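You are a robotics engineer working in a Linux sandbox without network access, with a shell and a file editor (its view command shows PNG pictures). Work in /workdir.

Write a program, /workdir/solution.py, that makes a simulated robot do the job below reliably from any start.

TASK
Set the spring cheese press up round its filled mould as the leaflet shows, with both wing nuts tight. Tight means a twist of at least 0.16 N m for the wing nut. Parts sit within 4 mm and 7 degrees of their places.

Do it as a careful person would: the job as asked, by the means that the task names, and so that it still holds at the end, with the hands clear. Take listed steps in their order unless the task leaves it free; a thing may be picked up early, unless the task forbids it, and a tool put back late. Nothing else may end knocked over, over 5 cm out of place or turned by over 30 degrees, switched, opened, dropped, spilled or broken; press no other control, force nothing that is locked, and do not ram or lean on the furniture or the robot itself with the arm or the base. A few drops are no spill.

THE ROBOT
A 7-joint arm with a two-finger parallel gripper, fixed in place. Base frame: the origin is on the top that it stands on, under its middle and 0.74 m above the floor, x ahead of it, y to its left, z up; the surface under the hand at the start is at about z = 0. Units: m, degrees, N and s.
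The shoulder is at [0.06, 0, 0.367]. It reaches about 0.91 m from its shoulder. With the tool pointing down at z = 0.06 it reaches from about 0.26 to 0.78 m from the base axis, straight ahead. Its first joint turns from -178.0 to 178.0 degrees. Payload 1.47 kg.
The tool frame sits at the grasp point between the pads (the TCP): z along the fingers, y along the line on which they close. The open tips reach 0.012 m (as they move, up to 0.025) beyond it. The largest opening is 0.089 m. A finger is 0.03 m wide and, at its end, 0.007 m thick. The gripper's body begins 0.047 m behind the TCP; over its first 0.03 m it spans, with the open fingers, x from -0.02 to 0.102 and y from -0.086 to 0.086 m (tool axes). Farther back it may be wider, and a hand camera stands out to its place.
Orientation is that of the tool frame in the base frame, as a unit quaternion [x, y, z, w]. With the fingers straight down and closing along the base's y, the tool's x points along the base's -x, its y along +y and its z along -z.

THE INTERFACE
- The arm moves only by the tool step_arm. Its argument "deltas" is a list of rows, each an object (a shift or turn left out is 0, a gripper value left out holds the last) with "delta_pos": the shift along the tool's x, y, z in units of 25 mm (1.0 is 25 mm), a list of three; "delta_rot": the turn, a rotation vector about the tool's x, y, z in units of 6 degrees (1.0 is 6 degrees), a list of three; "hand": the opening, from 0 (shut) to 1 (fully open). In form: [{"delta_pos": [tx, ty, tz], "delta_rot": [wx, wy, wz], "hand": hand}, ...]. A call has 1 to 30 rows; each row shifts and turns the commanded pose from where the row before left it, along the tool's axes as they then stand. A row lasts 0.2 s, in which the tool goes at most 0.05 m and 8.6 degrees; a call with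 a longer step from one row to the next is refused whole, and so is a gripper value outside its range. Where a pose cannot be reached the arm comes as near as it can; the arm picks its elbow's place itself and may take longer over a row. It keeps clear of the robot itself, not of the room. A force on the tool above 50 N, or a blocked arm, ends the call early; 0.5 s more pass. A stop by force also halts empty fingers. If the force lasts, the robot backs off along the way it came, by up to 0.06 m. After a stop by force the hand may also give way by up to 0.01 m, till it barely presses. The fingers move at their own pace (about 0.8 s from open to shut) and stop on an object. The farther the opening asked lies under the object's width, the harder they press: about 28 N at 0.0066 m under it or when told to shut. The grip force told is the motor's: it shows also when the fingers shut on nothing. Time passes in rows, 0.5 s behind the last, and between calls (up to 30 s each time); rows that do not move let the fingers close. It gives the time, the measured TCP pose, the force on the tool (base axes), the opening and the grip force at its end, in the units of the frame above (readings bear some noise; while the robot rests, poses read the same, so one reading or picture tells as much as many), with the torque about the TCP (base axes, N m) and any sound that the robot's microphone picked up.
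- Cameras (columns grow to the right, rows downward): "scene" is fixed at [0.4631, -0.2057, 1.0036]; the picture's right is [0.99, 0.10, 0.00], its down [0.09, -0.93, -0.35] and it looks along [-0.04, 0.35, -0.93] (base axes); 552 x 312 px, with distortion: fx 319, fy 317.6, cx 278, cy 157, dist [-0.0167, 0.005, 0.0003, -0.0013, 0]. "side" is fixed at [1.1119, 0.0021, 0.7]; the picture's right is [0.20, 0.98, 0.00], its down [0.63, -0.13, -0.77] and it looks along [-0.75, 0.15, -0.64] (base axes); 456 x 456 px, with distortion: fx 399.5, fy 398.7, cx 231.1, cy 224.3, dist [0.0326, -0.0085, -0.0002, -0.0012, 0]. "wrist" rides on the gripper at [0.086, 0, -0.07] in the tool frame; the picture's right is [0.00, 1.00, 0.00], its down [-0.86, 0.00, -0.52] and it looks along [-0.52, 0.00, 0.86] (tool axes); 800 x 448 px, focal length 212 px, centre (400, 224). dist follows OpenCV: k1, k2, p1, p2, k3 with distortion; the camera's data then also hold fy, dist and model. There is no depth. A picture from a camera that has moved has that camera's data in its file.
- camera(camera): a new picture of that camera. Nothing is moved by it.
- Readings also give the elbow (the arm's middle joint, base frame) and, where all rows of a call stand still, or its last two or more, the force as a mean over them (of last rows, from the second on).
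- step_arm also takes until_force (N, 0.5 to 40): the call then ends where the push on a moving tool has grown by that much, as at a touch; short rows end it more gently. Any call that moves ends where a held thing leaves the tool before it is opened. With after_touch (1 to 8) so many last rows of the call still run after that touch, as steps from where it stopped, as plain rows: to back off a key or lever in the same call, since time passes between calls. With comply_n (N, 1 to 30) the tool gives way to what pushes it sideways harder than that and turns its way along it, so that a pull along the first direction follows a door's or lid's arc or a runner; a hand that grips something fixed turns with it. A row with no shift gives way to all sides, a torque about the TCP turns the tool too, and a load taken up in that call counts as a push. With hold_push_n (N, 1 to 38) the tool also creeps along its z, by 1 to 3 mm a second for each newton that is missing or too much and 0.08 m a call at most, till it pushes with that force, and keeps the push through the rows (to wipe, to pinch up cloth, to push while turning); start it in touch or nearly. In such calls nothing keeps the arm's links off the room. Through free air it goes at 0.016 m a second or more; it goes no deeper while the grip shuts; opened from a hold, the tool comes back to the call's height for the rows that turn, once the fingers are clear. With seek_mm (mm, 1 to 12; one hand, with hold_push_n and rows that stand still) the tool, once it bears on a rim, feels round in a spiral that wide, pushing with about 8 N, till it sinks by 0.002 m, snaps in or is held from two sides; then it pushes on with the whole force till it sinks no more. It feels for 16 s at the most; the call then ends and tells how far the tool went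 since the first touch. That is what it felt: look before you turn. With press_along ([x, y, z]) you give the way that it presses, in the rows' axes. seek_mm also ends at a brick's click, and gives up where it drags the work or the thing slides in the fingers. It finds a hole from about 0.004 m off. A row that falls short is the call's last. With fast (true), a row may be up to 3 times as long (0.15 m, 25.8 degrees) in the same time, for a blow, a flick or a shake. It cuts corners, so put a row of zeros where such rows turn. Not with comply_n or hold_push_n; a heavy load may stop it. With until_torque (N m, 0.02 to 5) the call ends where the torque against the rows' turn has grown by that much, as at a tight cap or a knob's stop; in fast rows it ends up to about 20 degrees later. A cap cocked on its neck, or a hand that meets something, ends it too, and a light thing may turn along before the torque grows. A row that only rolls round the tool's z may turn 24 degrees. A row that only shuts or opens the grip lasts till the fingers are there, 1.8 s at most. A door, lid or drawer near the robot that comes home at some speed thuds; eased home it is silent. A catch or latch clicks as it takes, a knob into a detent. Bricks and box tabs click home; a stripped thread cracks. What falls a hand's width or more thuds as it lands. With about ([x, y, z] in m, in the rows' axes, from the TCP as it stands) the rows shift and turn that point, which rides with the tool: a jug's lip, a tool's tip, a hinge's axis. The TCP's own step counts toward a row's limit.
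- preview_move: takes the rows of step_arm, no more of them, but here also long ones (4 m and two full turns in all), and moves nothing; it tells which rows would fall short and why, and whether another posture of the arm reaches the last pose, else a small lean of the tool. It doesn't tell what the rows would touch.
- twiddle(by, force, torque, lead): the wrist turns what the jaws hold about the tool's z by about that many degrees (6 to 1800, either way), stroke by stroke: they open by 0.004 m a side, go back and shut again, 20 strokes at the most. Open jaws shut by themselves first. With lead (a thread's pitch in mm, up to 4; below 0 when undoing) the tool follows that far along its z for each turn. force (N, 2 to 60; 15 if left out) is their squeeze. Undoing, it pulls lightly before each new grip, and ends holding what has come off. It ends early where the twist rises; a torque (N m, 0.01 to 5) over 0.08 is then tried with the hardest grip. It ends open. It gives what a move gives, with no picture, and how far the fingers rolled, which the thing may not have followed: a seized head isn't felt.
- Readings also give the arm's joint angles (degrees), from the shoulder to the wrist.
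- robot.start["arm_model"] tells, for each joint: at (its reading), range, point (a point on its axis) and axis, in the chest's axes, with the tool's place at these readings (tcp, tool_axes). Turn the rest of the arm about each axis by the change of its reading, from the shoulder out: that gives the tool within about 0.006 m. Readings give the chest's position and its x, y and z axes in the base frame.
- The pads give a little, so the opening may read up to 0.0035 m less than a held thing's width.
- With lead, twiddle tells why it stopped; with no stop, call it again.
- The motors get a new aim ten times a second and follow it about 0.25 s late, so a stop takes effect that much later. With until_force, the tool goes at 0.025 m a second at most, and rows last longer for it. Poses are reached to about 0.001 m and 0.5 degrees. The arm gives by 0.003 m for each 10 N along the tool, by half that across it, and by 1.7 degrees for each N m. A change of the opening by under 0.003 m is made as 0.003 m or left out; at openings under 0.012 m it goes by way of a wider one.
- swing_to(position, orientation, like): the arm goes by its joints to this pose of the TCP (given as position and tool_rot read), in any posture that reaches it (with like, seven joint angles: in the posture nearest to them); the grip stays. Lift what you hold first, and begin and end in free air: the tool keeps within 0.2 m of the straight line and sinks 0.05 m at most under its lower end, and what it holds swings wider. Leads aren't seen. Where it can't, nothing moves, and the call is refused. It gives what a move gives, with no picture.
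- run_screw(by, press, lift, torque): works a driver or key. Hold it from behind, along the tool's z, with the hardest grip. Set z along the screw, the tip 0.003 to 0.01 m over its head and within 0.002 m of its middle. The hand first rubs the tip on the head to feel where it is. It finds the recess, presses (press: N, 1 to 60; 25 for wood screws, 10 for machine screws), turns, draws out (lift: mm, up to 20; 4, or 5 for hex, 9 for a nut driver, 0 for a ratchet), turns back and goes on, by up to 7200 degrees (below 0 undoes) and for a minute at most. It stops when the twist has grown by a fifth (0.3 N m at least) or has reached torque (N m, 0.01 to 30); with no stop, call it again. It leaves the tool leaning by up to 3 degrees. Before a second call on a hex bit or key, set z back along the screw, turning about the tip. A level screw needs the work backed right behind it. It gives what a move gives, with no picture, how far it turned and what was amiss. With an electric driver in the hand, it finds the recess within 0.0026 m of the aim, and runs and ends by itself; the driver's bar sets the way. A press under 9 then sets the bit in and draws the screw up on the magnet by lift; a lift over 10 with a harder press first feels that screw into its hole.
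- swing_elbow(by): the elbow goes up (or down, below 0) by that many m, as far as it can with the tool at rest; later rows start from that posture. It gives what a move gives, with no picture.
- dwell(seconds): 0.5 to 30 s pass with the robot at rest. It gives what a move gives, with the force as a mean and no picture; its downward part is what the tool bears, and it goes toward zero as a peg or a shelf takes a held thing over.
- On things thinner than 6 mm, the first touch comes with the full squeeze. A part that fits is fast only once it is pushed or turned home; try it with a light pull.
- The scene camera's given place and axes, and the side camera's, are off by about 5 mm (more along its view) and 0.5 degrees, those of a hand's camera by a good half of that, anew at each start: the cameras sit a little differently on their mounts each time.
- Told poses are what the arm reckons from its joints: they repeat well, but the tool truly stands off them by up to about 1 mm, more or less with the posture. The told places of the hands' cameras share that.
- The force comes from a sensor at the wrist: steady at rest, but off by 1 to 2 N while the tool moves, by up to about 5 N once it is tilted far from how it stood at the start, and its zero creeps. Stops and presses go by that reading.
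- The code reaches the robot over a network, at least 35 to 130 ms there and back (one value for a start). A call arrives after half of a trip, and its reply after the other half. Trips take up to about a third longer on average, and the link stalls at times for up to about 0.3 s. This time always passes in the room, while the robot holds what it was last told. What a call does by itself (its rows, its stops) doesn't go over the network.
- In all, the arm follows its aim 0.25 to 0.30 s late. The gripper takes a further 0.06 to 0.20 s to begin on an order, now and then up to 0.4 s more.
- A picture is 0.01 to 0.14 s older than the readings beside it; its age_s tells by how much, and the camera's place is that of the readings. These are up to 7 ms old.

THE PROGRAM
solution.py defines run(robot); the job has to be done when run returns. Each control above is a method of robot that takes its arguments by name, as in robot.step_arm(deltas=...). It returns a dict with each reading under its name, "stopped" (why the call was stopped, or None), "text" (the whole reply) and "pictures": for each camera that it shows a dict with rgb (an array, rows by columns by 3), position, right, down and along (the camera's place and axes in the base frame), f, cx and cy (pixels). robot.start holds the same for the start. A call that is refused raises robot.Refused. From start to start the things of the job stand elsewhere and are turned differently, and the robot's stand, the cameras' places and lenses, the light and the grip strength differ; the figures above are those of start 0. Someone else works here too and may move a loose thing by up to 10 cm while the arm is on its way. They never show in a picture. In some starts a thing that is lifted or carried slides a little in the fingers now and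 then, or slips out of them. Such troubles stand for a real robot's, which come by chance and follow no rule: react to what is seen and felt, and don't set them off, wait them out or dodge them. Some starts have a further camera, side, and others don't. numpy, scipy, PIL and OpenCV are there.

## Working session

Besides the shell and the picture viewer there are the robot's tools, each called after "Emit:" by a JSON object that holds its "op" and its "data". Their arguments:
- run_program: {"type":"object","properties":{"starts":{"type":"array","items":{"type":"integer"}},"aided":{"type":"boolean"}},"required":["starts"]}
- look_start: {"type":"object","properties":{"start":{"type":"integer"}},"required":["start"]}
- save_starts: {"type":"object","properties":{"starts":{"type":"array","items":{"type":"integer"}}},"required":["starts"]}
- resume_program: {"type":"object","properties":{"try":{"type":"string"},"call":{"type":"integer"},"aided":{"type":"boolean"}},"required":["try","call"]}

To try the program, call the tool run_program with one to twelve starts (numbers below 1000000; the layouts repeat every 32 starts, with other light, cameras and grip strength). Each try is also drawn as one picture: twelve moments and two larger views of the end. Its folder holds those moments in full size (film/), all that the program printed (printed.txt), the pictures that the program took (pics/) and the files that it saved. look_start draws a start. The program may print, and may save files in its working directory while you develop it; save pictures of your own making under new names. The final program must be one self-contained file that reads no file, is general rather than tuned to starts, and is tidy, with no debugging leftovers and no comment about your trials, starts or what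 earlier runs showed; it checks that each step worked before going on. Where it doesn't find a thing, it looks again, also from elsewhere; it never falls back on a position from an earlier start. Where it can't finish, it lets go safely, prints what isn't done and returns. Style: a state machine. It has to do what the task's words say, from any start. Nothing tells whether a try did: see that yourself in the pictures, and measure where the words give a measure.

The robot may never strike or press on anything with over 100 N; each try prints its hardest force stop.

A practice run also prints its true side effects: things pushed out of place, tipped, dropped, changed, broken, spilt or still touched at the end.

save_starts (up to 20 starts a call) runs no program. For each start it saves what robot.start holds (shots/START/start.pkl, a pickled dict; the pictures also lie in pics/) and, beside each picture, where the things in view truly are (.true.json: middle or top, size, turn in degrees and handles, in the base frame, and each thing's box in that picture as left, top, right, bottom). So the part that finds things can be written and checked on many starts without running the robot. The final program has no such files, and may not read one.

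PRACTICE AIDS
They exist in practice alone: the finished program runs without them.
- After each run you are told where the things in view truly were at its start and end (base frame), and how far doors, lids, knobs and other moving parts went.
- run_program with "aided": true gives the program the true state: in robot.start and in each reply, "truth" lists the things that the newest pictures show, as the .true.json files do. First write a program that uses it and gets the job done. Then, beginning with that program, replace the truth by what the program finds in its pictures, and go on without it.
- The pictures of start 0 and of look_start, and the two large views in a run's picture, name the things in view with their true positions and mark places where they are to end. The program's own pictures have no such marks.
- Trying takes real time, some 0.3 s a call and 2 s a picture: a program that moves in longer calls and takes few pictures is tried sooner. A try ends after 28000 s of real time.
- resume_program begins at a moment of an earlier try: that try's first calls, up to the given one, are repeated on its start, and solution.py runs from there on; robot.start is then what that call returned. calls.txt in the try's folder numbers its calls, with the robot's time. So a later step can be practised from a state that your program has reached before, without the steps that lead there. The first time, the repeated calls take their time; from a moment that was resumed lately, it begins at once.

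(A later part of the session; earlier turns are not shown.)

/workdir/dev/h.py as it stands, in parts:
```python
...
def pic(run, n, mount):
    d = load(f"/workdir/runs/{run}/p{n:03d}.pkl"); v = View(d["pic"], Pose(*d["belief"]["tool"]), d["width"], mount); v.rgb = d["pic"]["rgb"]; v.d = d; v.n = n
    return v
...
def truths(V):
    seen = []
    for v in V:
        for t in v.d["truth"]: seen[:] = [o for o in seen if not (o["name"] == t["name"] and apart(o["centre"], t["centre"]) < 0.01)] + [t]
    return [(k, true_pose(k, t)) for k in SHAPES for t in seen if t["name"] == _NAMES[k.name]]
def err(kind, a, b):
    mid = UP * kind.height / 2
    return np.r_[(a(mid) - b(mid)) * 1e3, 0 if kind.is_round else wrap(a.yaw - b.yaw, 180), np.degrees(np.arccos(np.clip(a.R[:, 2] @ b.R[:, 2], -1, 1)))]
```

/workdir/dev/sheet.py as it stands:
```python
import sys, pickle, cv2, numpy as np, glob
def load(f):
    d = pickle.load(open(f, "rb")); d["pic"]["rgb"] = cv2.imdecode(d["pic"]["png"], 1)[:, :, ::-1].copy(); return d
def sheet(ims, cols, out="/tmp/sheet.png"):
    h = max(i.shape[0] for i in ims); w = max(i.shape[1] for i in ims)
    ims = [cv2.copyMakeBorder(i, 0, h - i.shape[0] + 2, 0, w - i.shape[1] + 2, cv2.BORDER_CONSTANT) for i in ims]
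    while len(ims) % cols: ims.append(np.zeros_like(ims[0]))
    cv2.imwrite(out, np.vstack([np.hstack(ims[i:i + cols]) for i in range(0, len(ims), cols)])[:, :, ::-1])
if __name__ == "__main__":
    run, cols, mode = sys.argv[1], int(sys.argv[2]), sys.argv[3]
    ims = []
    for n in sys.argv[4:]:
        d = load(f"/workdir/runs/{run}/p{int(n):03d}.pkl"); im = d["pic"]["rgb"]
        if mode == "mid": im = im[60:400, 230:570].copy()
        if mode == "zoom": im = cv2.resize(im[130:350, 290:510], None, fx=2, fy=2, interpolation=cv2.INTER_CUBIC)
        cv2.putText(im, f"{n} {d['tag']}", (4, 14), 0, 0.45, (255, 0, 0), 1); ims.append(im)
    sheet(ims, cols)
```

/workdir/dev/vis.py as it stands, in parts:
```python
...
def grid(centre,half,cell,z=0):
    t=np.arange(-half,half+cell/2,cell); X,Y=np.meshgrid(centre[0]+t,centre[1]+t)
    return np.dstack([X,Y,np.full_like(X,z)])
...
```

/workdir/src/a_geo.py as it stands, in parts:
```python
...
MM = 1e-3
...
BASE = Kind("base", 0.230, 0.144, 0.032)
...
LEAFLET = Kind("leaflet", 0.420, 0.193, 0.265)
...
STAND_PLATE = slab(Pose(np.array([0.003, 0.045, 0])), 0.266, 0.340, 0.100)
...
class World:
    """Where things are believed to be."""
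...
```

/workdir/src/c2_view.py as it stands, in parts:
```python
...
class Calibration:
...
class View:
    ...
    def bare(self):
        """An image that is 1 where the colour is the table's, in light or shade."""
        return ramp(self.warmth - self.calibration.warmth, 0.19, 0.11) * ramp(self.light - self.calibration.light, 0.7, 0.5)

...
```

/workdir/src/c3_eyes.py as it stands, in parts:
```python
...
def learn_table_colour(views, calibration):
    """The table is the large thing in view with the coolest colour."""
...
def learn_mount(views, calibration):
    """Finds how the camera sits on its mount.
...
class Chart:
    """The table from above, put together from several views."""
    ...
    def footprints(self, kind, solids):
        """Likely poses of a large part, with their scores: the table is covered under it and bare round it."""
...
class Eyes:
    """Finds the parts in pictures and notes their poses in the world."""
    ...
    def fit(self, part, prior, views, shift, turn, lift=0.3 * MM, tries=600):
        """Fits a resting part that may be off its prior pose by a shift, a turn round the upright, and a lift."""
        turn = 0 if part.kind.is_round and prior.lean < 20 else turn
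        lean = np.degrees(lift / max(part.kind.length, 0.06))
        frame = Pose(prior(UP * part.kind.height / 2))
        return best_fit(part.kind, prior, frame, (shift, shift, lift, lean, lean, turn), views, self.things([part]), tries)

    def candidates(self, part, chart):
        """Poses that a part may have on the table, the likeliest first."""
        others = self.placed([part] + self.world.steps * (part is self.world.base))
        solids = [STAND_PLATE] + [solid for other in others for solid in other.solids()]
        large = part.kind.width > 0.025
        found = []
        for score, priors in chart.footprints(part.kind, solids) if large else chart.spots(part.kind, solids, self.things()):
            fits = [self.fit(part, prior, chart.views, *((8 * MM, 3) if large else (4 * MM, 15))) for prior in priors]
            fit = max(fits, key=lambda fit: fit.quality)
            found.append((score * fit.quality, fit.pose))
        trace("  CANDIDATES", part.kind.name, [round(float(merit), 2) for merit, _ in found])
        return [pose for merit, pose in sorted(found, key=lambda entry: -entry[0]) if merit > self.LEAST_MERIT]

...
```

Emit:
{"op": "run_program", "data": {"starts": [9,19,20,25,26,27,28,29,30,31], "aided": true}}

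```text
start 9: the program ran to its end; ended at 785 s after 499 calls; force stops 0; side effects: none; picture: runs/022_start9/film.png
truly, at the start (base frame, m): press base middle [0.338, -0.095, 0.096], turned -39.0 degrees; drip dish middle [0.094, -0.185, 0.01], turned -47.0 degrees; filled cheese mould middle [0.209, 0.064, 0.036], turned -156.0 degrees; cheese follower middle [0.648, -0.26, 0.022], turned 130.0 degrees; cross bar middle [0.125, -0.306, 0.009], turned -134.0 degrees; press spring middle [0.484, -0.247, 0.014], turned -160.0 degrees; thrust collar middle [0.218, -0.352, 0.005], turned -166.0 degrees; press spring middle [0.503, -0.177, 0.014], turned -17.0 degrees; thrust collar middle [0.401, -0.251, 0.005], turned 79.0 degrees; wing nut middle [0.421, -0.379, 0.008], turned 30.0 degrees; wing nut middle [0.438, -0.29, 0.008], turned -33.0 degrees
truly, at the end (base frame, m): press base middle [0.338, -0.095, 0.096], turned -40.0 degrees; drip dish middle [0.337, -0.095, 0.042], turned -15.0 degrees; filled cheese mould middle [0.338, -0.094, 0.071], turned 179.0 degrees; cheese follower middle [0.339, -0.094, 0.103], turned 165.0 degrees; cross bar middle [0.339, -0.096, 0.134], turned -39.0 degrees; press spring middle [0.27, -0.039, 0.157], turned -140.0 degrees; thrust collar middle [0.27, -0.04, 0.175], turned -40.0 degrees; press spring middle [0.406, -0.151, 0.157], turned 2.0 degrees; thrust collar middle [0.405, -0.151, 0.175], turned 173.0 degrees; wing nut middle [0.27, -0.039, 0.191], turned -123.0 degrees; wing nut middle [0.406, -0.151, 0.191], turned -117.0 degrees; cheese press leaflet middle [0.514, 0.075, 0.133], turned -45.0 degrees
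The press is set up, and both wing nuts are tight.

start 19: the program ran to its end; ended at 846 s after 519 calls; force stops 0; side effects: none; picture: runs/022_start19/film.png
truly, at the start (base frame, m): press base middle [0.262, 0.43, 0.096], turned 65.0 degrees; drip dish middle [0.203, 0.155, 0.01], turned 51.0 degrees; filled cheese mould middle [0.074, 0.32, 0.036], turned -8.0 degrees; cheese follower middle [0.409, 0.699, 0.022], turned -29.0 degrees; cross bar middle [0.437, 0.197, 0.009], turned -38.0 degrees; press spring middle [0.631, 0.337, 0.014], turned 92.0 degrees; thrust collar middle [0.639, 0.39, 0.005], turned 91.0 degrees; press spring middle [0.336, 0.59, 0.014], turned -76.0 degrees; thrust collar middle [0.461, 0.301, 0.005], turned -167.0 degrees; wing nut middle [0.557, 0.603, 0.008], turned 146.0 degrees; wing nut middle [0.506, 0.241, 0.008], turned -83.0 degrees
truly, at the end (base frame, m): press base middle [0.262, 0.429, 0.096], turned 65.0 degrees; drip dish middle [0.263, 0.43, 0.042], turned -10.0 degrees; filled cheese mould middle [0.262, 0.429, 0.071], turned -138.0 degrees; cheese follower middle [0.263, 0.428, 0.103], turned 66.0 degrees; cross bar middle [0.263, 0.43, 0.134], turned 64.0 degrees; press spring middle [0.299, 0.509, 0.157], turned -2.0 degrees; thrust collar middle [0.225, 0.35, 0.176], turned -137.0 degrees; press spring middle [0.225, 0.35, 0.157], turned -117.0 degrees; thrust collar middle [0.299, 0.509, 0.175], turned -175.0 degrees; wing nut middle [0.225, 0.35, 0.191], turned 166.0 degrees; wing nut middle [0.299, 0.509, 0.191], turned -24.0 degrees; cheese press leaflet middle [0.121, 0.643, 0.133], turned 45.0 degrees
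stand_up: the wing nut is not where it was
The press is set up, and both wing nuts are tight.

start 20: the program ran to its end; ended at 995 s after 560 calls; force stops 0; side effects: none; picture: runs/022_start20/film.png
truly, at the start (base frame, m): press base middle [0.427, -0.039, 0.096], turned -45.0 degrees; drip dish middle [0.2, 0.126, 0.01], turned -42.0 degrees; filled cheese mould middle [0.314, 0.185, 0.036], turned -145.0 degrees; cheese follower middle [0.716, -0.145, 0.022], turned -44.0 degrees; cross bar middle [0.193, -0.159, 0.009], turned 25.0 degrees; press spring middle [0.618, -0.025, 0.014], turned -21.0 degrees; thrust collar middle [0.532, -0.254, 0.005], turned 65.0 degrees; press spring middle [0.553, 0.059, 0.014], turned 45.0 degrees; thrust collar middle [0.577, -0.12, 0.005], turned -146.0 degrees; wing nut middle [0.439, -0.274, 0.008], turned 81.0 degrees; wing nut middle [0.262, -0.259, 0.008], turned 127.0 degrees; cheese press leaflet middle [0.589, 0.205, 0.133], turned -46.0 degrees
truly, at the end (base frame, m): press base middle [0.427, -0.039, 0.096], turned -44.0 degrees; drip dish middle [0.428, -0.04, 0.042], turned 58.0 degrees; filled cheese mould middle [0.427, -0.039, 0.071], turned 171.0 degrees; cheese follower middle [0.427, -0.039, 0.103], turned -43.0 degrees; cross bar middle [0.428, -0.04, 0.134], turned -44.0 degrees; press spring middle [0.491, -0.101, 0.157], turned 69.0 degrees; thrust collar middle [0.364, 0.022, 0.175], turned 113.0 degrees; press spring middle [0.365, 0.022, 0.157], turned -158.0 degrees; thrust collar middle [0.491, -0.101, 0.175], turned -40.0 degrees; wing nut middle [0.49, -0.101, 0.191], turned 55.0 degrees; wing nut middle [0.364, 0.022, 0.191], turned 58.0 degrees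; cheese press leaflet middle [0.589, 0.205, 0.133], turned -46.0 degrees
pick: there is no clear way for the arm
pick: there is no clear way for the arm
pick: there is no clear way for the arm
carry: the held thing left the tool; the commanded pose is now the measured one
The press is set up, and both wing nuts are tight.

start 25: the program ran to its end; ended at 967 s after 584 calls; force stops 0; side effects: none; picture: runs/022_start25/film.png
truly, at the start (base frame, m): press base middle [0.42, 0.273, 0.096], turned 1.0 degrees; drip dish middle [0.178, 0.187, 0.01], turned 4.0 degrees; filled cheese mould middle [0.133, 0.376, 0.036], turned 9.0 degrees; cheese follower middle [0.771, 0.29, 0.022], turned -145.0 degrees; cross bar middle [0.381, 0.133, 0.009], turned 3.0 degrees; press spring middle [0.496, 0.42, 0.014], turned -81.0 degrees; thrust collar middle [0.583, 0.361, 0.005], turned -55.0 degrees; press spring middle [0.707, 0.187, 0.014], turned -150.0 degrees; thrust collar middle [0.648, 0.417, 0.005], turned -48.0 degrees; wing nut middle [0.466, 0.052, 0.008], turned 17.0 degrees; wing nut middle [0.582, 0.31, 0.008], turned -159.0 degrees
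truly, at the end (base frame, m): press base middle [0.42, 0.273, 0.096], turned 1.0 degrees; drip dish middle [0.419, 0.273, 0.042], turned -145.0 degrees; filled cheese mould middle [0.419, 0.274, 0.071], turned -20.0 degrees; cheese follower middle [0.418, 0.274, 0.103], turned -69.0 degrees; cross bar middle [0.42, 0.273, 0.134], turned 1.0 degrees; press spring middle [0.332, 0.271, 0.157], turned 101.0 degrees; thrust collar middle [0.332, 0.272, 0.176], turned -39.0 degrees; press spring middle [0.508, 0.275, 0.157], turned -63.0 degrees; thrust collar middle [0.508, 0.275, 0.175], turned 14.0 degrees; wing nut middle [0.466, 0.052, 0.008], turned 17.0 degrees; wing nut middle [-0.079, 0.455, 0.008], turned -134.0 degrees; tin whey basin middle [-0.131, 0.587, 0.031], turned -95.0 degrees
look_round: the base is not in sight
pick: the spring is not where it was
stand_up: stopped in row 3: the held thing left the tool; the commanded pose is now the measured one
plan: the wing nut cannot be taken the right way
stand_up: the wing nut is not where it was
pick: the wing nut is not where it was
pick: the wing nut is not where it was
pick: the wing nut is not where it was
plan: the wing nut cannot be taken the right way
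pick: the jaws missed the wing nut
Not done: wing nut not fitted, wing nut not fitted, wing nut not tight, wing nut not tight

start 26: the program ran to its end; ended at 762 s after 438 calls; force stops 0; side effects: none; picture: runs/022_start26/film.png
truly, at the start (base frame, m): press base middle [0.402, -0.139, 0.096], turned -46.0 degrees; drip dish middle [0.187, -0.192, 0.01], turned -37.0 degrees; filled cheese mould middle [0.276, 0.075, 0.036], turned 143.0 degrees; cheese follower middle [0.623, -0.383, 0.022], turned -147.0 degrees; cross bar middle [0.271, -0.295, 0.009], turned -115.0 degrees; press spring middle [0.513, -0.075, 0.014], turned 121.0 degrees; thrust collar middle [0.497, -0.286, 0.005], turned -140.0 degrees; press spring middle [0.33, -0.364, 0.014], turned 104.0 degrees; thrust collar middle [0.701, -0.337, 0.005], turned -8.0 degrees; wing nut middle [0.566, -0.295, 0.008], turned 119.0 degrees; wing nut middle [0.65, -0.179, 0.008], turned 26.0 degrees; cheese press leaflet middle [0.595, 0.073, 0.133], turned -44.0 degrees
truly, at the end (base frame, m): press base middle [0.402, -0.14, 0.096], turned -46.0 degrees; drip dish middle [0.401, -0.14, 0.042], turned -24.0 degrees; filled cheese mould middle [0.402, -0.139, 0.071], turned 112.0 degrees; cheese follower middle [0.403, -0.14, 0.103], turned -103.0 degrees; cross bar middle [0.401, -0.14, 0.134], turned -46.0 degrees; press spring middle [0.463, -0.202, 0.157], turned 153.0 degrees; thrust collar middle [0.339, -0.077, 0.175], turned -51.0 degrees; press spring middle [0.339, -0.077, 0.157], turned -114.0 degrees; thrust collar middle [0.463, -0.203, 0.176], turned 67.0 degrees; wing nut middle [0.463, -0.203, 0.191], turned 52.0 degrees; wing nut middle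 [0.34, -0.077, 0.191], turned 56.0 degrees; cheese press leaflet middle [0.595, 0.073, 0.133], turned -44.0 degrees
The press is set up, and both wing nuts are tight.

start 27: the program ran to its end; ended at 853 s after 512 calls; force stops 0; side effects: none; picture: runs/022_start27/film.png
truly, at the start (base frame, m): press base middle [0.28, -0.4, 0.096], turned -90.0 degrees; drip dish middle [0.093, -0.241, 0.01], turned -124.0 degrees; filled cheese mould middle [0.345, -0.03, 0.036], turned -143.0 degrees; cheese follower middle [0.358, -0.583, 0.022], turned -64.0 degrees; cross bar middle [0.051, -0.471, 0.009], turned 24.0 degrees; press spring middle [0.434, -0.475, 0.014], turned 1.0 degrees; thrust collar middle [0.371, -0.744, 0.005], turned -40.0 degrees; press spring middle [0.095, -0.568, 0.014], turned 148.0 degrees; thrust collar middle [0.4, -0.428, 0.005], turned -108.0 degrees; wing nut middle [0.412, -0.345, 0.008], turned 69.0 degrees; wing nut middle [0.264, -0.608, 0.008], turned -148.0 degrees
truly, at the end (base frame, m): press base middle [0.281, -0.399, 0.096], turned -90.0 degrees; drip dish middle [0.282, -0.4, 0.042], turned -137.0 degrees; filled cheese mould middle [0.281, -0.4, 0.071], turned 156.0 degrees; cheese follower middle [0.281, -0.401, 0.103], turned -54.0 degrees; cross bar middle [0.281, -0.399, 0.134], turned 90.0 degrees; press spring middle [0.282, -0.311, 0.157], turned -160.0 degrees; thrust collar middle [0.28, -0.488, 0.176], turned 5.0 degrees; press spring middle [0.28, -0.487, 0.157], turned -49.0 degrees; thrust collar middle [0.281, -0.311, 0.175], turned -138.0 degrees; wing nut middle [0.28, -0.487, 0.191], turned 10.0 degrees; wing nut middle [0.281, -0.311, 0.191], turned -170.0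 degrees; cheese press leaflet middle [0.561, -0.399, 0.133], turned -89.0 degrees
pick: the cross bar is not where it was
stand_up: the wing nut is not where it was
The press is set up, and both wing nuts are tight.

start 28: the program ran to its end; ended at 788 s after 460 calls; force stops 0; side effects: none; picture: runs/022_start28/film.png
truly, at the start (base frame, m): press base middle [0.471, 0.254, 0.096], turned -16.0 degrees; drip dish middle [0.229, 0.187, 0.01], turned -4.0 degrees; filled cheese mould middle [0.214, 0.36, 0.036], turned 131.0 degrees; cheese follower middle [0.807, 0.338, 0.022], turned 140.0 degrees; cross bar middle [0.478, 0.048, 0.009], turned -26.0 degrees; press spring middle [0.486, 0.406, 0.014], turned 96.0 degrees; thrust collar middle [0.741, 0.115, 0.005], turned 12.0 degrees; press spring middle [0.673, 0.184, 0.014], turned 52.0 degrees; thrust collar middle [0.687, 0.435, 0.005], turned 43.0 degrees; wing nut middle [0.671, 0.052, 0.008], turned -142.0 degrees; wing nut middle [0.581, 0.401, 0.008], turned 119.0 degrees; cheese press leaflet middle [0.421, 0.551, 0.133], turned -2.0 degrees
truly, at the end (base frame, m): press base middle [0.471, 0.254, 0.096], turned -15.0 degrees; drip dish middle [0.472, 0.254, 0.042], turned -80.0 degrees; filled cheese mould middle [0.471, 0.254, 0.071], turned 101.0 degrees; cheese follower middle [0.471, 0.253, 0.103], turned -175.0 degrees; cross bar middle [0.471, 0.254, 0.134], turned -16.0 degrees; press spring middle [0.556, 0.231, 0.157], turned 171.0 degrees; thrust collar middle [0.386, 0.277, 0.175], turned 71.0 degrees; press spring middle [0.387, 0.278, 0.157], turned 111.0 degrees; thrust collar middle [0.556, 0.231, 0.175], turned 51.0 degrees; wing nut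 middle [0.386, 0.277, 0.191], turned -97.0 degrees; wing nut middle [0.556, 0.23, 0.191], turned 85.0 degrees; cheese press leaflet middle [0.421, 0.551, 0.133], turned -2.0 degrees
pick: the mould is not where it was
The press is set up, and both wing nuts are tight.

start 29: the program ran to its end; ended at 808 s after 471 calls; force stops 0; side effects: none; picture: runs/022_start29/film.png
truly, at the start (base frame, m): press base middle [0.559, 0.125, 0.096], turned 142.0 degrees; drip dish middle [0.612, 0.407, 0.01], turned -165.0 degrees; filled cheese mould middle [0.764, 0.224, 0.036], turned -178.0 degrees; cheese follower middle [0.204, 0.011, 0.022], turned 127.0 degrees; cross bar middle [0.347, 0.296, 0.009], turned -135.0 degrees; press spring middle [0.359, 0.146, 0.014], turned 15.0 degrees; thrust collar middle [0.586, 0.287, 0.005], turned 141.0 degrees; press spring middle [0.438, -0.026, 0.014], turned 171.0 degrees; thrust collar middle [0.412, 0.024, 0.005], turned -113.0 degrees; wing nut middle [0.49, -0.089, 0.008], turned 1.0 degrees; wing nut middle [0.561, -0.174, 0.008], turned -180.0 degrees; enamel whey jug middle [0.344, -0.473, 0.075], turned 65.0 degrees
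truly, at the end (base frame, m): press base middle [0.559, 0.125, 0.096], turned 142.0 degrees; drip dish middle [0.559, 0.125, 0.042], turned 67.0 degrees; filled cheese mould middle [0.559, 0.125, 0.071], turned 175.0 degrees; cheese follower middle [0.559, 0.126, 0.103], turned 179.0 degrees; cross bar middle [0.559, 0.124, 0.134], turned 142.0 degrees; press spring middle [0.489, 0.178, 0.157], turned 31.0 degrees; thrust collar middle [0.489, 0.178, 0.176], turned -166.0 degrees; press spring middle [0.629, 0.072, 0.157], turned -151.0 degrees; thrust collar middle [0.628, 0.071, 0.175], turned -76.0 degrees; wing nut middle [0.489, 0.178, 0.191], turned 61.0 degrees; wing nut middle [0.629, 0.071, 0.191], turned 62.0 degrees; cheese press leaflet middle [0.768, -0.022, 0.133], turned -134.0 degrees
look_round: the leaflet is not in sight
The press is set up, and both wing nuts are tight.

start 30: the program ran to its end; ended at 714 s after 448 calls; force stops 0; side effects: none; picture: runs/022_start30/film.png
truly, at the start (base frame, m): press base middle [0.438, 0.132, 0.096], turned -1.0 degrees; drip dish middle [0.182, 0.139, 0.01], turned 13.0 degrees; filled cheese mould middle [0.119, 0.277, 0.036], turned -176.0 degrees; cheese follower middle [0.705, 0.233, 0.022], turned -60.0 degrees; cross bar middle [0.512, -0.069, 0.009], turned 4.0 degrees; press spring middle [0.447, 0.231, 0.014], turned 83.0 degrees; thrust collar middle [0.643, 0.004, 0.005], turned 16.0 degrees; press spring middle [0.639, 0.143, 0.014], turned 136.0 degrees; thrust collar middle [0.554, -0.181, 0.005], turned 29.0 degrees; wing nut middle [0.628, 0.083, 0.008], turned 122.0 degrees; wing nut middle [0.694, 0.15, 0.008], turned -9.0 degrees; cheese press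 leaflet middle [0.412, 0.388, 0.133], turned -4.0 degrees
truly, at the end (base frame, m): press base middle [0.437, 0.132, 0.096], turned -1.0 degrees; drip dish middle [0.437, 0.131, 0.042], turned -55.0 degrees; filled cheese mould middle [0.438, 0.132, 0.071], turned 78.0 degrees; cheese follower middle [0.438, 0.133, 0.103], turned -32.0 degrees; cross bar middle [0.438, 0.132, 0.134], turned -1.0 degrees; press spring middle [0.525, 0.13, 0.157], turned 81.0 degrees; thrust collar middle [0.526, 0.131, 0.175], turned 112.0 degrees; press spring middle [0.35, 0.134, 0.157], turned -114.0 degrees; thrust collar middle [0.35, 0.134, 0.175], turned 110.0 degrees; wing nut middle [0.349, 0.135, 0.191], turned -82.0 degrees; wing nut middle [0.525, 0.13, 0.191], turned -82.0 degrees; cheese press leaflet middle [0.412, 0.388, 0.133], turned -4.0 degrees
The press is set up, and both wing nuts are tight.

start 31: the program ran to its end; ended at 793 s after 467 calls; force stops 0; side effects: none; picture: runs/022_start31/film.png
truly, at the start (base frame, m): press base middle [0.497, 0.156, 0.096], turned -131.0 degrees; drip dish middle [0.619, 0.389, 0.01], turned -164.0 degrees; filled cheese mould middle [0.722, 0.299, 0.036], turned -135.0 degrees; cheese follower middle [0.192, 0.065, 0.022], turned -58.0 degrees; cross bar middle [0.427, 0.271, 0.009], turned -133.0 degrees; press spring middle [0.407, 0.36, 0.014], turned 179.0 degrees; thrust collar middle [0.566, 0.037, 0.005], turned 11.0 degrees; press spring middle [0.326, 0.104, 0.014], turned 33.0 degrees; thrust collar middle [0.375, 0.046, 0.005], turned 86.0 degrees; wing nut middle [0.322, -0.053, 0.008], turned -22.0 degrees; wing nut middle [0.403, -0.095, 0.008], turned 18.0 degrees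; cheese press leaflet middle [0.679, -0.059, 0.133], turned -134.0 degrees
truly, at the end (base frame, m): press base middle [0.497, 0.155, 0.096], turned -132.0 degrees; drip dish middle [0.497, 0.156, 0.042], turned 151.0 degrees; filled cheese mould middle [0.497, 0.155, 0.071], turned -162.0 degrees; cheese follower middle [0.497, 0.155, 0.103], turned -125.0 degrees; cross bar middle [0.497, 0.155, 0.134], turned -131.0 degrees; press spring middle [0.438, 0.09, 0.157], turned 138.0 degrees; thrust collar middle [0.438, 0.09, 0.176], turned -78.0 degrees; press spring middle [0.555, 0.222, 0.157], turned -61.0 degrees; thrust collar middle [0.555, 0.222, 0.175], turned 134.0 degrees; wing nut middle [0.555, 0.221, 0.191], turned -71.0 degrees; wing nut middle [0.438, 0.09, 0.191], turned 141.0 degrees; cheese press leaflet middle [0.679, -0.059, 0.133], turned -134.0 degrees
The press is set up, and both wing nuts are tight.
```

```bash
cd /workdir; python3 dev/summ.py 022 | grep -v "look_round None: leaflet"
```

```text
022_start19 probes spr2 win2 win8 | maxF (np.float64(7.2), '539.0 start_thread wing nut') | torques ['0.26', '0.24']
     223.9 align spring: HAND spring q 0.54 err [3.6 0.1 2.3] yaw 0.0 lean 1/1
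     309.1 pick collar: FIT collar q 0.72 err [ 2.6 -1.7 -0.5] yaw 0.0 lean 0/0
     312.7 pick collar: FIT collar q 0.68 err [ 3.  -0.6 -0.4] yaw 0.0 lean 0/0
     415.0 relocate wing nut
     437.3 pick wing nut: FIT wing nut q 0.26 err [ 0.9 -0.5 -0.1] yaw -6.2 lean 90/90
     455.9 stand_up wing nut: FIT wing nut q 0.08 err [ 3.8 11.6 -0.5] yaw 77.4 lean 0/0
     455.9 stand_up wing nut: SETBACK the wing nut is not where it was
     474.6 survey wing nut: leaflet err [5.2 4.1 0.1] yaw -0.4 lean 0/0
022_start20 probes spr2 win8 win2 | maxF (np.float64(8.0), '825.0 run_down wing nut') | torques ['0.24', '0.26']
     53.6 pick drip dish: SETBACK there is no clear way for the arm
     89.3 pick drip dish: SETBACK there is no clear way for the arm
     125.0 pick drip dish: SETBACK there is no clear way for the arm
     280.9 relocate cross bar
     311.8 carry cross bar: SETBACK the held thing left the tool; the commanded pose is now the measured one
     476.5 align collar: HAND collar q 0.24 err [1.1 1.2 0.6] yaw 0.0 lean 0/1
     530.6 pick wing nut: FIT wing nut q 0.23 err [ 1.4 -0.9  0. ] yaw -0.3 lean 90/90
022_start25 probes - | maxF (np.float64(4.4), '133.9 carry mould') | torques []
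     11.1 look_round None: base NONE
     11.1 look_round None: SETBACK the base is not in sight
     231.1 pick spring: FIT spring q 0.00 err [-57.1 -10.3  -0. ] yaw 0.0 lean 0/0
     231.1 pick spring: SETBACK the spring is not where it was
     315.6 pick spring: FIT spring q 0.50 err [-0.1 -3.2 -0.1] yaw 0.0 lean 0/0
     421.8 relocate wing nut
     466.8 stand_up wing nut: SETBACK stopped in row 3: the held thing left the tool; the commanded pose is now the measured one
     488.6 survey wing nut: wing nut err [ 0.4 -2.9  0.9] yaw -6.0 lean 90/121
     513.3 pick wing nut: FIT wing nut q 0.40 err [-2.3 -3.7  0.9] yaw -2.1 lean 90/121
     517.2 pick wing nut: FIT wing nut q 0.29 err [-2.4 -4.1  0.9] yaw -1.5 lean 90/121
     545.3 stand_up wing nut: FIT wing nut q 0.42 err [-1.  -2.4  1. ] yaw -3.4 lean 90/121
     551.5 pick wing nut: FIT wing nut q 0.40 err [ 2.  -2.9  1. ] yaw -2.2 lean 90/121
022_start26 probes - | maxF (np.float64(7.2), '676.5 run_down wing nut') | torques ['0.24', '0.28']
     222.4 align spring: HAND spring q 0.40 err [3.2 0.6 2.4] yaw 0.0 lean 1/0
     255.2 align spring: HAND spring q 0.39 err [3.1 1.4 1.6] yaw 0.0 lean 1/1
022_start27 probes spr3 | maxF (np.float64(7.6), '423.0 start_thread wing nut') | torques ['0.25', '0.26']
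     163.0 pick cross bar: FIT cross bar q 0.30 err [53.3 24.   0.2] yaw 0.1 lean 0/0
     163.0 pick cross bar: SETBACK the cross bar is not where it was
     438.7 relocate wing nut
     482.1 stand_up wing nut: FIT wing nut q 0.11 err [ -4.3 -13.8  -0. ] yaw -19.8 lean 90/90
     482.1 stand_up wing nut: SETBACK the wing nut is not where it was
022_start28 probes - | maxF (np.float64(5.2), '429.1 start_thread wing nut') | torques ['0.26', '0.24']
     93.7 pick mould: FIT mould q 0.00 err [92.4 -7.8 -0. ] yaw 0.0 lean 0/0
     93.7 pick mould: SETBACK the mould is not where it was
022_start29 probes - | maxF (np.float64(4.7), '728.8 run_down wing nut') | torques ['0.26', '0.24']
     10.5 look_round None: SETBACK the leaflet is not in sight
     423.2 relocate wing nut
022_start30 probes spr2 col3 win3 | maxF (np.float64(7.2), '565.7 run_down wing nut') | torques ['0.24', '0.26']
     200.7 align spring: HAND spring q 0.45 err [0.6 3.1 3.7] yaw 0.0 lean 0/0
     202.6 align spring: HAND spring q 0.46 err [1.  3.4 2.1] yaw 0.0 lean 0/0
022_start31 probes spr3 win2 | maxF (np.float64(4.8), '641.3 run_down wing nut') | torques ['0.24', '0.28']
     293.4 align collar: HAND collar q 0.27 err [ 1.1 -2.   0.4] yaw 0.0 lean 1/0
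022_start9 probes spr9 win2 win2 | maxF (np.float64(10.2), '418.1 start_thread wing nut') | torques ['0.26', '0.26']
     28.6 survey None: leaflet err [ 441.2 -661.8    0. ] yaw -90.0 lean 0/0
     65.9 align drip dish: HAND drip dish q 0.27 err [ 1.8 -1.6  3.3] yaw 0.0 lean 4/10
     73.3 align drip dish: HAND drip dish q 0.30 err [ 0.7  4.3 -0.2] yaw 0.0 lean 5/10
```

```bash
cd /workdir && for r in runs/021_* runs/022_*; do echo -n "$(basename $r): "; grep "CANDIDATES \(base\|leaflet\)" $r/log.txt | head -4 | sed 's/  CANDIDATES //; s/\[\([^,]*\), \([^,]*\), \([^,]*\).*/\1 \2 \3/; s/leaflet/L/; s/base/B/' | tr '\n' '|'; echo; done; python3 dev/sheet.py 022_start9 3 full 1 2 3 4 5 6 7 8 9 10 && python3 -c "
import cv2; im=cv2.imread('/tmp/sheet.png'); cv2.imwrite('/tmp/sheet.png', cv2.resize(im,None,fx=0.6,fy=0.6,interpolation=cv2.INTER_AREA))"
```

```text
021_start13: B 0.51 0.06 0.05|L 0.26 0.17 0.0|B 0.58 0.05 0.06|L 0.28 0.01 0.1|
021_start14: B 0.52 0.1 0.08|L 0.41 0.06 0.0|B 0.5 0.11 0.08|L 0.35 0.04 0.01|
021_start15: B 0.45 0.03 0.09|L 0.33 0.02 0.06|B 0.58 0.01 0.07|L 0.4 0.01 0.07|
021_start16: B 0.42 0.04 0.05|L 0.27 0.01 0.01|B 0.51 0.05 0.07|L 0.33 0.14 0.11|
021_start17: B 0.37 0.01 0.21|L 0.06 0.33 0.01|B 0.51 0.04 0.01|L 0.31 0.06 0.03|
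021_start18: B 0.42 0.02 0.02|L 0.27 0.17 0.03|B 0.55 0.05 0.05|L 0.31 0.09 0.05|
021_start19: B 0.46 0.24 0.04|L 0.4 0.25 0.03|B 0.56 0.15 0.05|L 0.3 0.04 0.08|
021_start20: B 0.47 0.02 0.02|L 0.33 0.11 0.0|B 0.43 0.06 0.05|L 0.42 0.07 0.05|
021_start22: B 0.43 0.02 0.01|L 0.33 0.08 0.02|B 0.5 0.04 0.05|L 0.34 0.02 0.02|
021_start23: B 0.16 0.28 0.09|L 0.42 0.02 0.05|B 0.47 0.09 0.08|L 0.34 0.02 0.01|
021_start24: B 0.25 0.04 0.04|L 0.42 0.03 0.33|B 0.49 0.06 0.05|L 0.29 0.06 0.01|
021_start9: B 0.38 0.0 0.06|L 0.23 0.07 0.06|
022_start19: B 0.46 0.23 0.11|L 0.4 0.04 0.03|B 0.54 0.15 0.05|L 0.3 0.04 0.02|
022_start20: B 0.47 0.02 0.03|L 0.38 0.1 0.03|B 0.47 0.0 0.06|L 0.42 0.14 0.07|
022_start25: B 0.0 0.0 0.0|L 0.15 0.23 0.2|B 0.26 0.0 0.01|L 0.15 0.26 0.19|
022_start26: B 0.47 0.04 0.02|L 0.27 0.02 0.01|B 0.5 0.05 0.06|L 0.26 0.01 0.15|
022_start27: B 0.49 0.07 0.01|L 0.3 0.01 0.04|B 0.54 0.06 0.06|L 0.33 0.01 0.05|
022_start28: B 0.52 0.02 0.0|L 0.33 0.23 0.07|B 0.55 0.06 0.06|L 0.37 0.01 0.0|
022_start29: B 0.4 0.08 0.02|L 0.03 0.01 0.01|B 0.41 0.16 0.09|L 0.01 0.08 0.17|
022_start30: B 0.43 0.02 0.02|L 0.31 0.01 0.01|B 0.54 0.04 0.06|L 0.32 0.1 0.04|
022_start31: B 0.41 0.07 0.08|L 0.35 0.14 0.12|B 0.55 0.11 0.09|L 0.37 0.04 0.04|
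022_start9: B 0.39 0.11 0.12|L 0.24 0.15 0.02|B 0.46 0.07 0.05|L 0.23 0.25 0.05|
```

View /tmp/sheet.png

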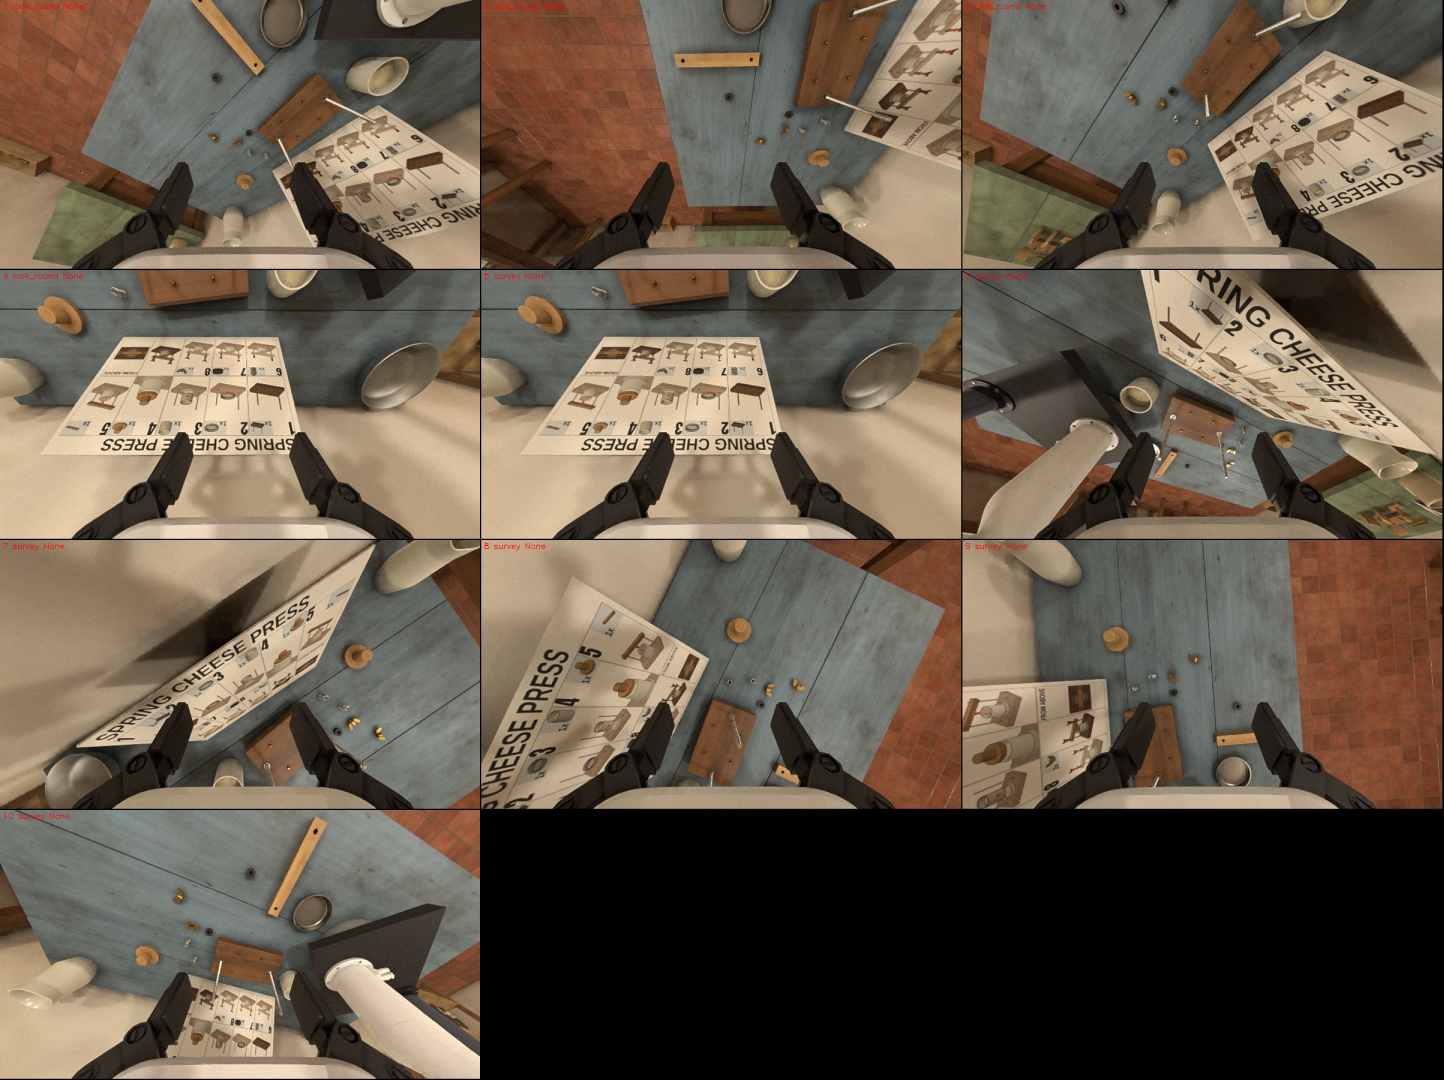

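```bash
cd /workdir && grep "MOUNT" runs/022_start25/log.txt runs/022_start29/log.txt | head -20; python3 - <<'E'
import sys; sys.path.insert(0,'/workdir/dev')
from h import *
ims=[]
for run in ('022_start25','022_start29'):
    c=Calibration(); V=[pic(run,n,c) for n in range(1,5)]; learn_table_colour(V,c); learn_mount(V,c)
    ims+=[cv2.resize(v.rgb,None,fx=0.45,fy=0.45,interpolation=cv2.INTER_AREA) for v in V]
    ims+=[cv2.resize(np.dstack([v.bare()*255]*3).astype(np.uint8),None,fx=0.45,fy=0.45,interpolation=cv2.INTER_AREA) for v in V]
    w,l=np.array([v.warmth for v in V]),np.array([v.light for v in V]); print(np.histogram(w[l>3.7],np.arange(-0.3,0.3,0.02))[0]//1000)
sheet(ims,4)
E
```

```text
runs/022_start25/log.txt:  MOUNT [2.4289 4.1675 5.1523] [0.0672 0.05   0.0705] -0.13499999999999968 4.796362
runs/022_start25/log.txt:  MOUNT [2.6163 3.4787 5.273 ] [-0.0225  0.0967  0.0053] -0.13499999999999968 4.8080153
runs/022_start25/log.txt:  MOUNT [2.1436 4.3721 5.6816] [0.0941 0.0751 0.1375] -0.13499999999999968 4.7786202
runs/022_start25/log.txt:  MOUNT [1.5498 3.2632 5.0896] [-0.0044  0.1902  0.1074] -0.13499999999999968 4.794694
runs/022_start25/log.txt:  MOUNT [2.9984 2.1453 5.6702] [-0.1225  0.0087  0.1945] -0.13499999999999968 4.842036
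runs/022_start25/log.txt:  MOUNT [2.235  3.0907 5.0471] [-0.0105  0.0733  0.0633] -0.13499999999999968 4.8389077
runs/022_start25/log.txt:  MOUNT [1.8301 2.3167 4.8189] [-0.1086  0.1721  0.1754] -0.13499999999999968 4.7431893
runs/022_start25/log.txt:  MOUNT [2.9451 3.8736 5.2826] [ 0.0817 -0.0029  0.1643] -0.13499999999999968 4.774455
runs/022_start25/log.txt:  MOUNT [2.8531 4.0735 5.2102] [0.1022 0.0066 0.0714] -0.13499999999999968 4.7935066
runs/022_start25/log.txt:  MOUNT [2.8367 3.9867 5.0629] [0.0879 0.0499 0.1321] -0.12499999999999967 4.7371955
runs/022_start25/log.txt:  MOUNT [1.4221 3.5641 5.1964] [0.0593 0.1429 0.1745] -0.13499999999999968 4.837303
runs/022_start29/log.txt:  MOUNT [-2.054   1.6314 -4.3563] [-0.2053  0.0702 -0.1954] -0.0449999999999996 4.6425624
runs/022_start29/log.txt:  MOUNT [-2.4063  2.3891 -4.5079] [-0.1478  0.0489 -0.1943] -0.0449999999999996 4.634905
runs/022_start29/log.txt:  MOUNT [-2.7234  2.5411 -4.2538] [-0.0867  0.0293 -0.0873] -0.0449999999999996 4.644108
[  0   0   0   0   0   9  59 117 125  71  26   7   5   4   3   4  13  35  73  96  74  44  23  11   9   6   7   7   5]
[  0   0   0   0   0   0   0   0   0   0   9  87 143 137  70  17   3   2   3   5  37  65  92 143 135  94  27  24  27]
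```

View /tmp/sheet.png

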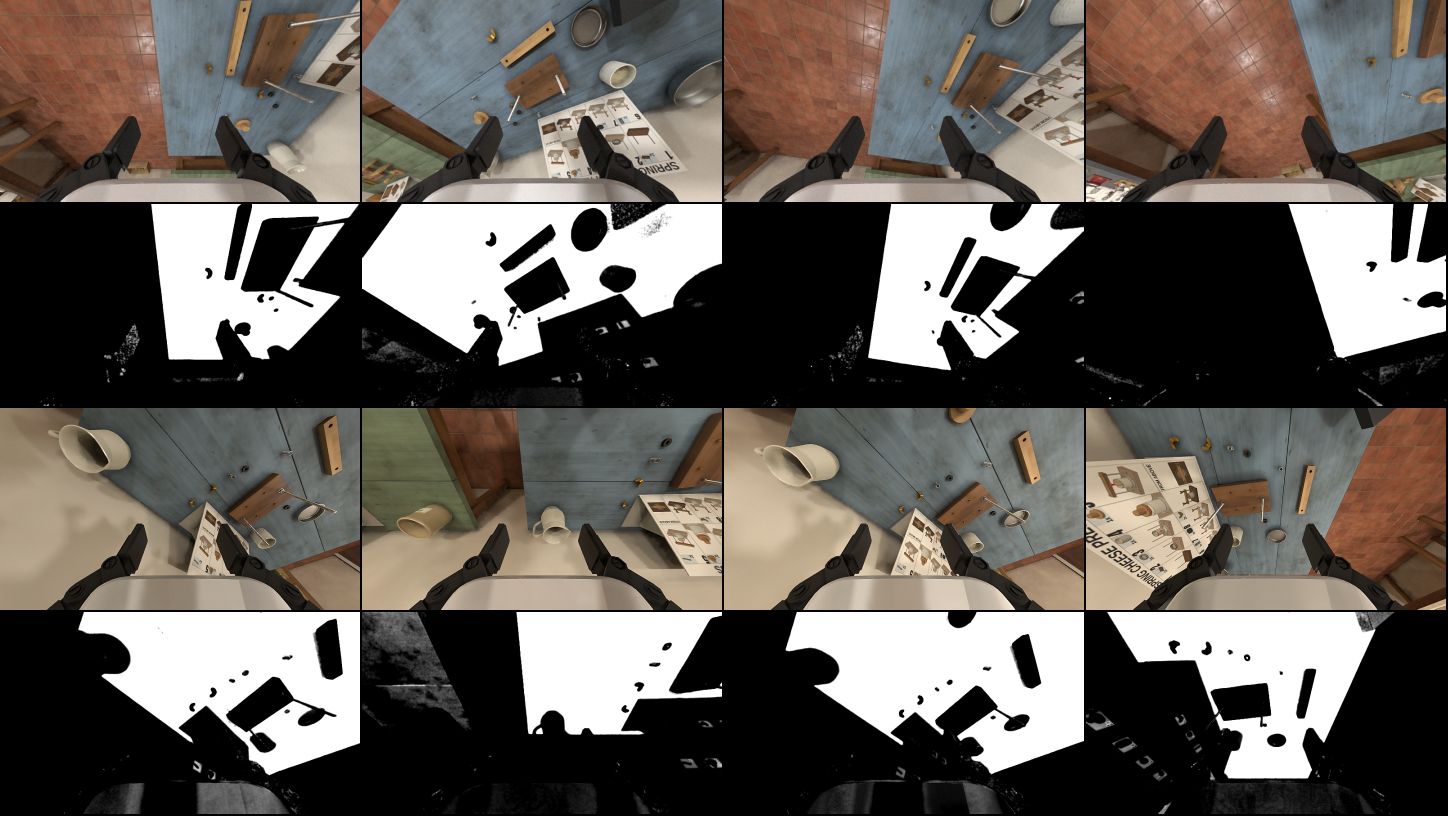

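```bash
cd /workdir && python3 - <<'E'
import sys; sys.path.insert(0,'/workdir/dev')
from h import *
ims=[]
for run in ('022_start25','022_start29'):
    w=World(); e=Eyes(None,w); c=e.calibration; V=[pic(run,n,c) for n in range(1,5)]; learn_table_colour(V,c); learn_mount(V,c)
    ch=Chart(V); T=dict(truths(V)); im=(np.dstack([ch.covered,ch.bare,0*ch.bare])*200).astype(np.uint8).copy()
    for kind,part in ((BASE,w.base),(LEAFLET,w.leaflet)):
        for sc,pr in ch.footprints(kind,[STAND_PLATE]):
            f=e.fit(part,pr[0],V,8*MM,3); print(run,kind.name,round(sc,2),round(f.quality,2),err(kind,pr[0],T[kind]).round(),err(kind,f.pose,T[kind]).round())
            u=((pr[0].p-ch.grid[0,0])[:2]/ch.CELL).astype(int); cv2.circle(im,tuple(u),4,(255,255,255) if kind is BASE else (0,0,255),-1)
    ims.append(im[::-1].copy())
sheet(ims,2)
E
```

```text
022_start25 base 0.64 0.01 [545. 479.   0.  -1.   0.] [550. 480.   0.  -0.   0.]
022_start25 base 0.63 0.0 [401. 479.   0.  -1.   0.] [399. 480.  -0.  -1.   0.]
022_start25 base 0.63 0.0 [296. 479.   0.  -1.   0.] [296. 481.   0.  -1.   0.]
022_start25 base 0.63 0.0 [362. 479.   0.  -1.   0.] [363. 480.   0.  -2.   0.]
022_start25 base 0.62 0.0 [338. 479.   0.  -1.   0.] [335. 481.  -0.  -2.   0.]
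022_start25 leaflet 0.62 0.25 [147.  79.   0.  80.   0.] [146.  72.  -0.  81.   0.]
022_start25 leaflet 0.61 0.38 [ 0.  1.  0. -0.  0.] [ 2.  1.  0. -0.  0.]
022_start25 leaflet 0.6 0.33 [-33.  -5.   0.  -8.   0.] [-34.   4.   0.  -0.   0.]
022_start25 leaflet 0.58 0.22 [150. 109.   0.  84.   0.] [157. 117.   0.  81.   0.]
022_start25 leaflet 0.58 0.05 [ 186. -293.    0.    4.    0.] [ 200. -299.   -0.    5.    0.]
022_start29 base 0.66 0.61 [9. 7. 0. 2. 0.] [-0.  1. -0.  0.  0.]
022_start29 base 0.54 0.15 [ -6.  61.   0. -90.   0.] [ -8.  62.   0. -90.   0.]
022_start29 base 0.53 0.04 [ 111. -242.    0.  -10.    0.] [ 115. -245.    0.   -5.    0.]
022_start29 base 0.53 0.1 [ 30. -47.   0. -90.   0.] [ 32. -26.  -0. -89.   0.]
022_start29 base 0.53 0.09 [-45.  13.   0. -90.   0.] [-46.  13.  -0. -90.   0.]
022_start29 leaflet 0.61 0.02 [-275.  202.    0.  -86.    0.] [-285.  190.    0.  -85.    0.]
022_start29 leaflet 0.57 0.07 [-89. 238.   0.   2.   0.] [-77. 235.  -0.   4.   0.]
022_start29 leaflet 0.54 0.02 [-302.  337.    0.   -2.    0.] [-299.  337.    0.   -1.    0.]
022_start29 leaflet 0.53 0.02 [-413.  442.    0.    2.    0.] [-417.  442.    0.    3.    0.]
022_start29 leaflet 0.52 0.01 [-374.  265.    0.    2.    0.] [-368.  267.    0.   -1.    0.]
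```

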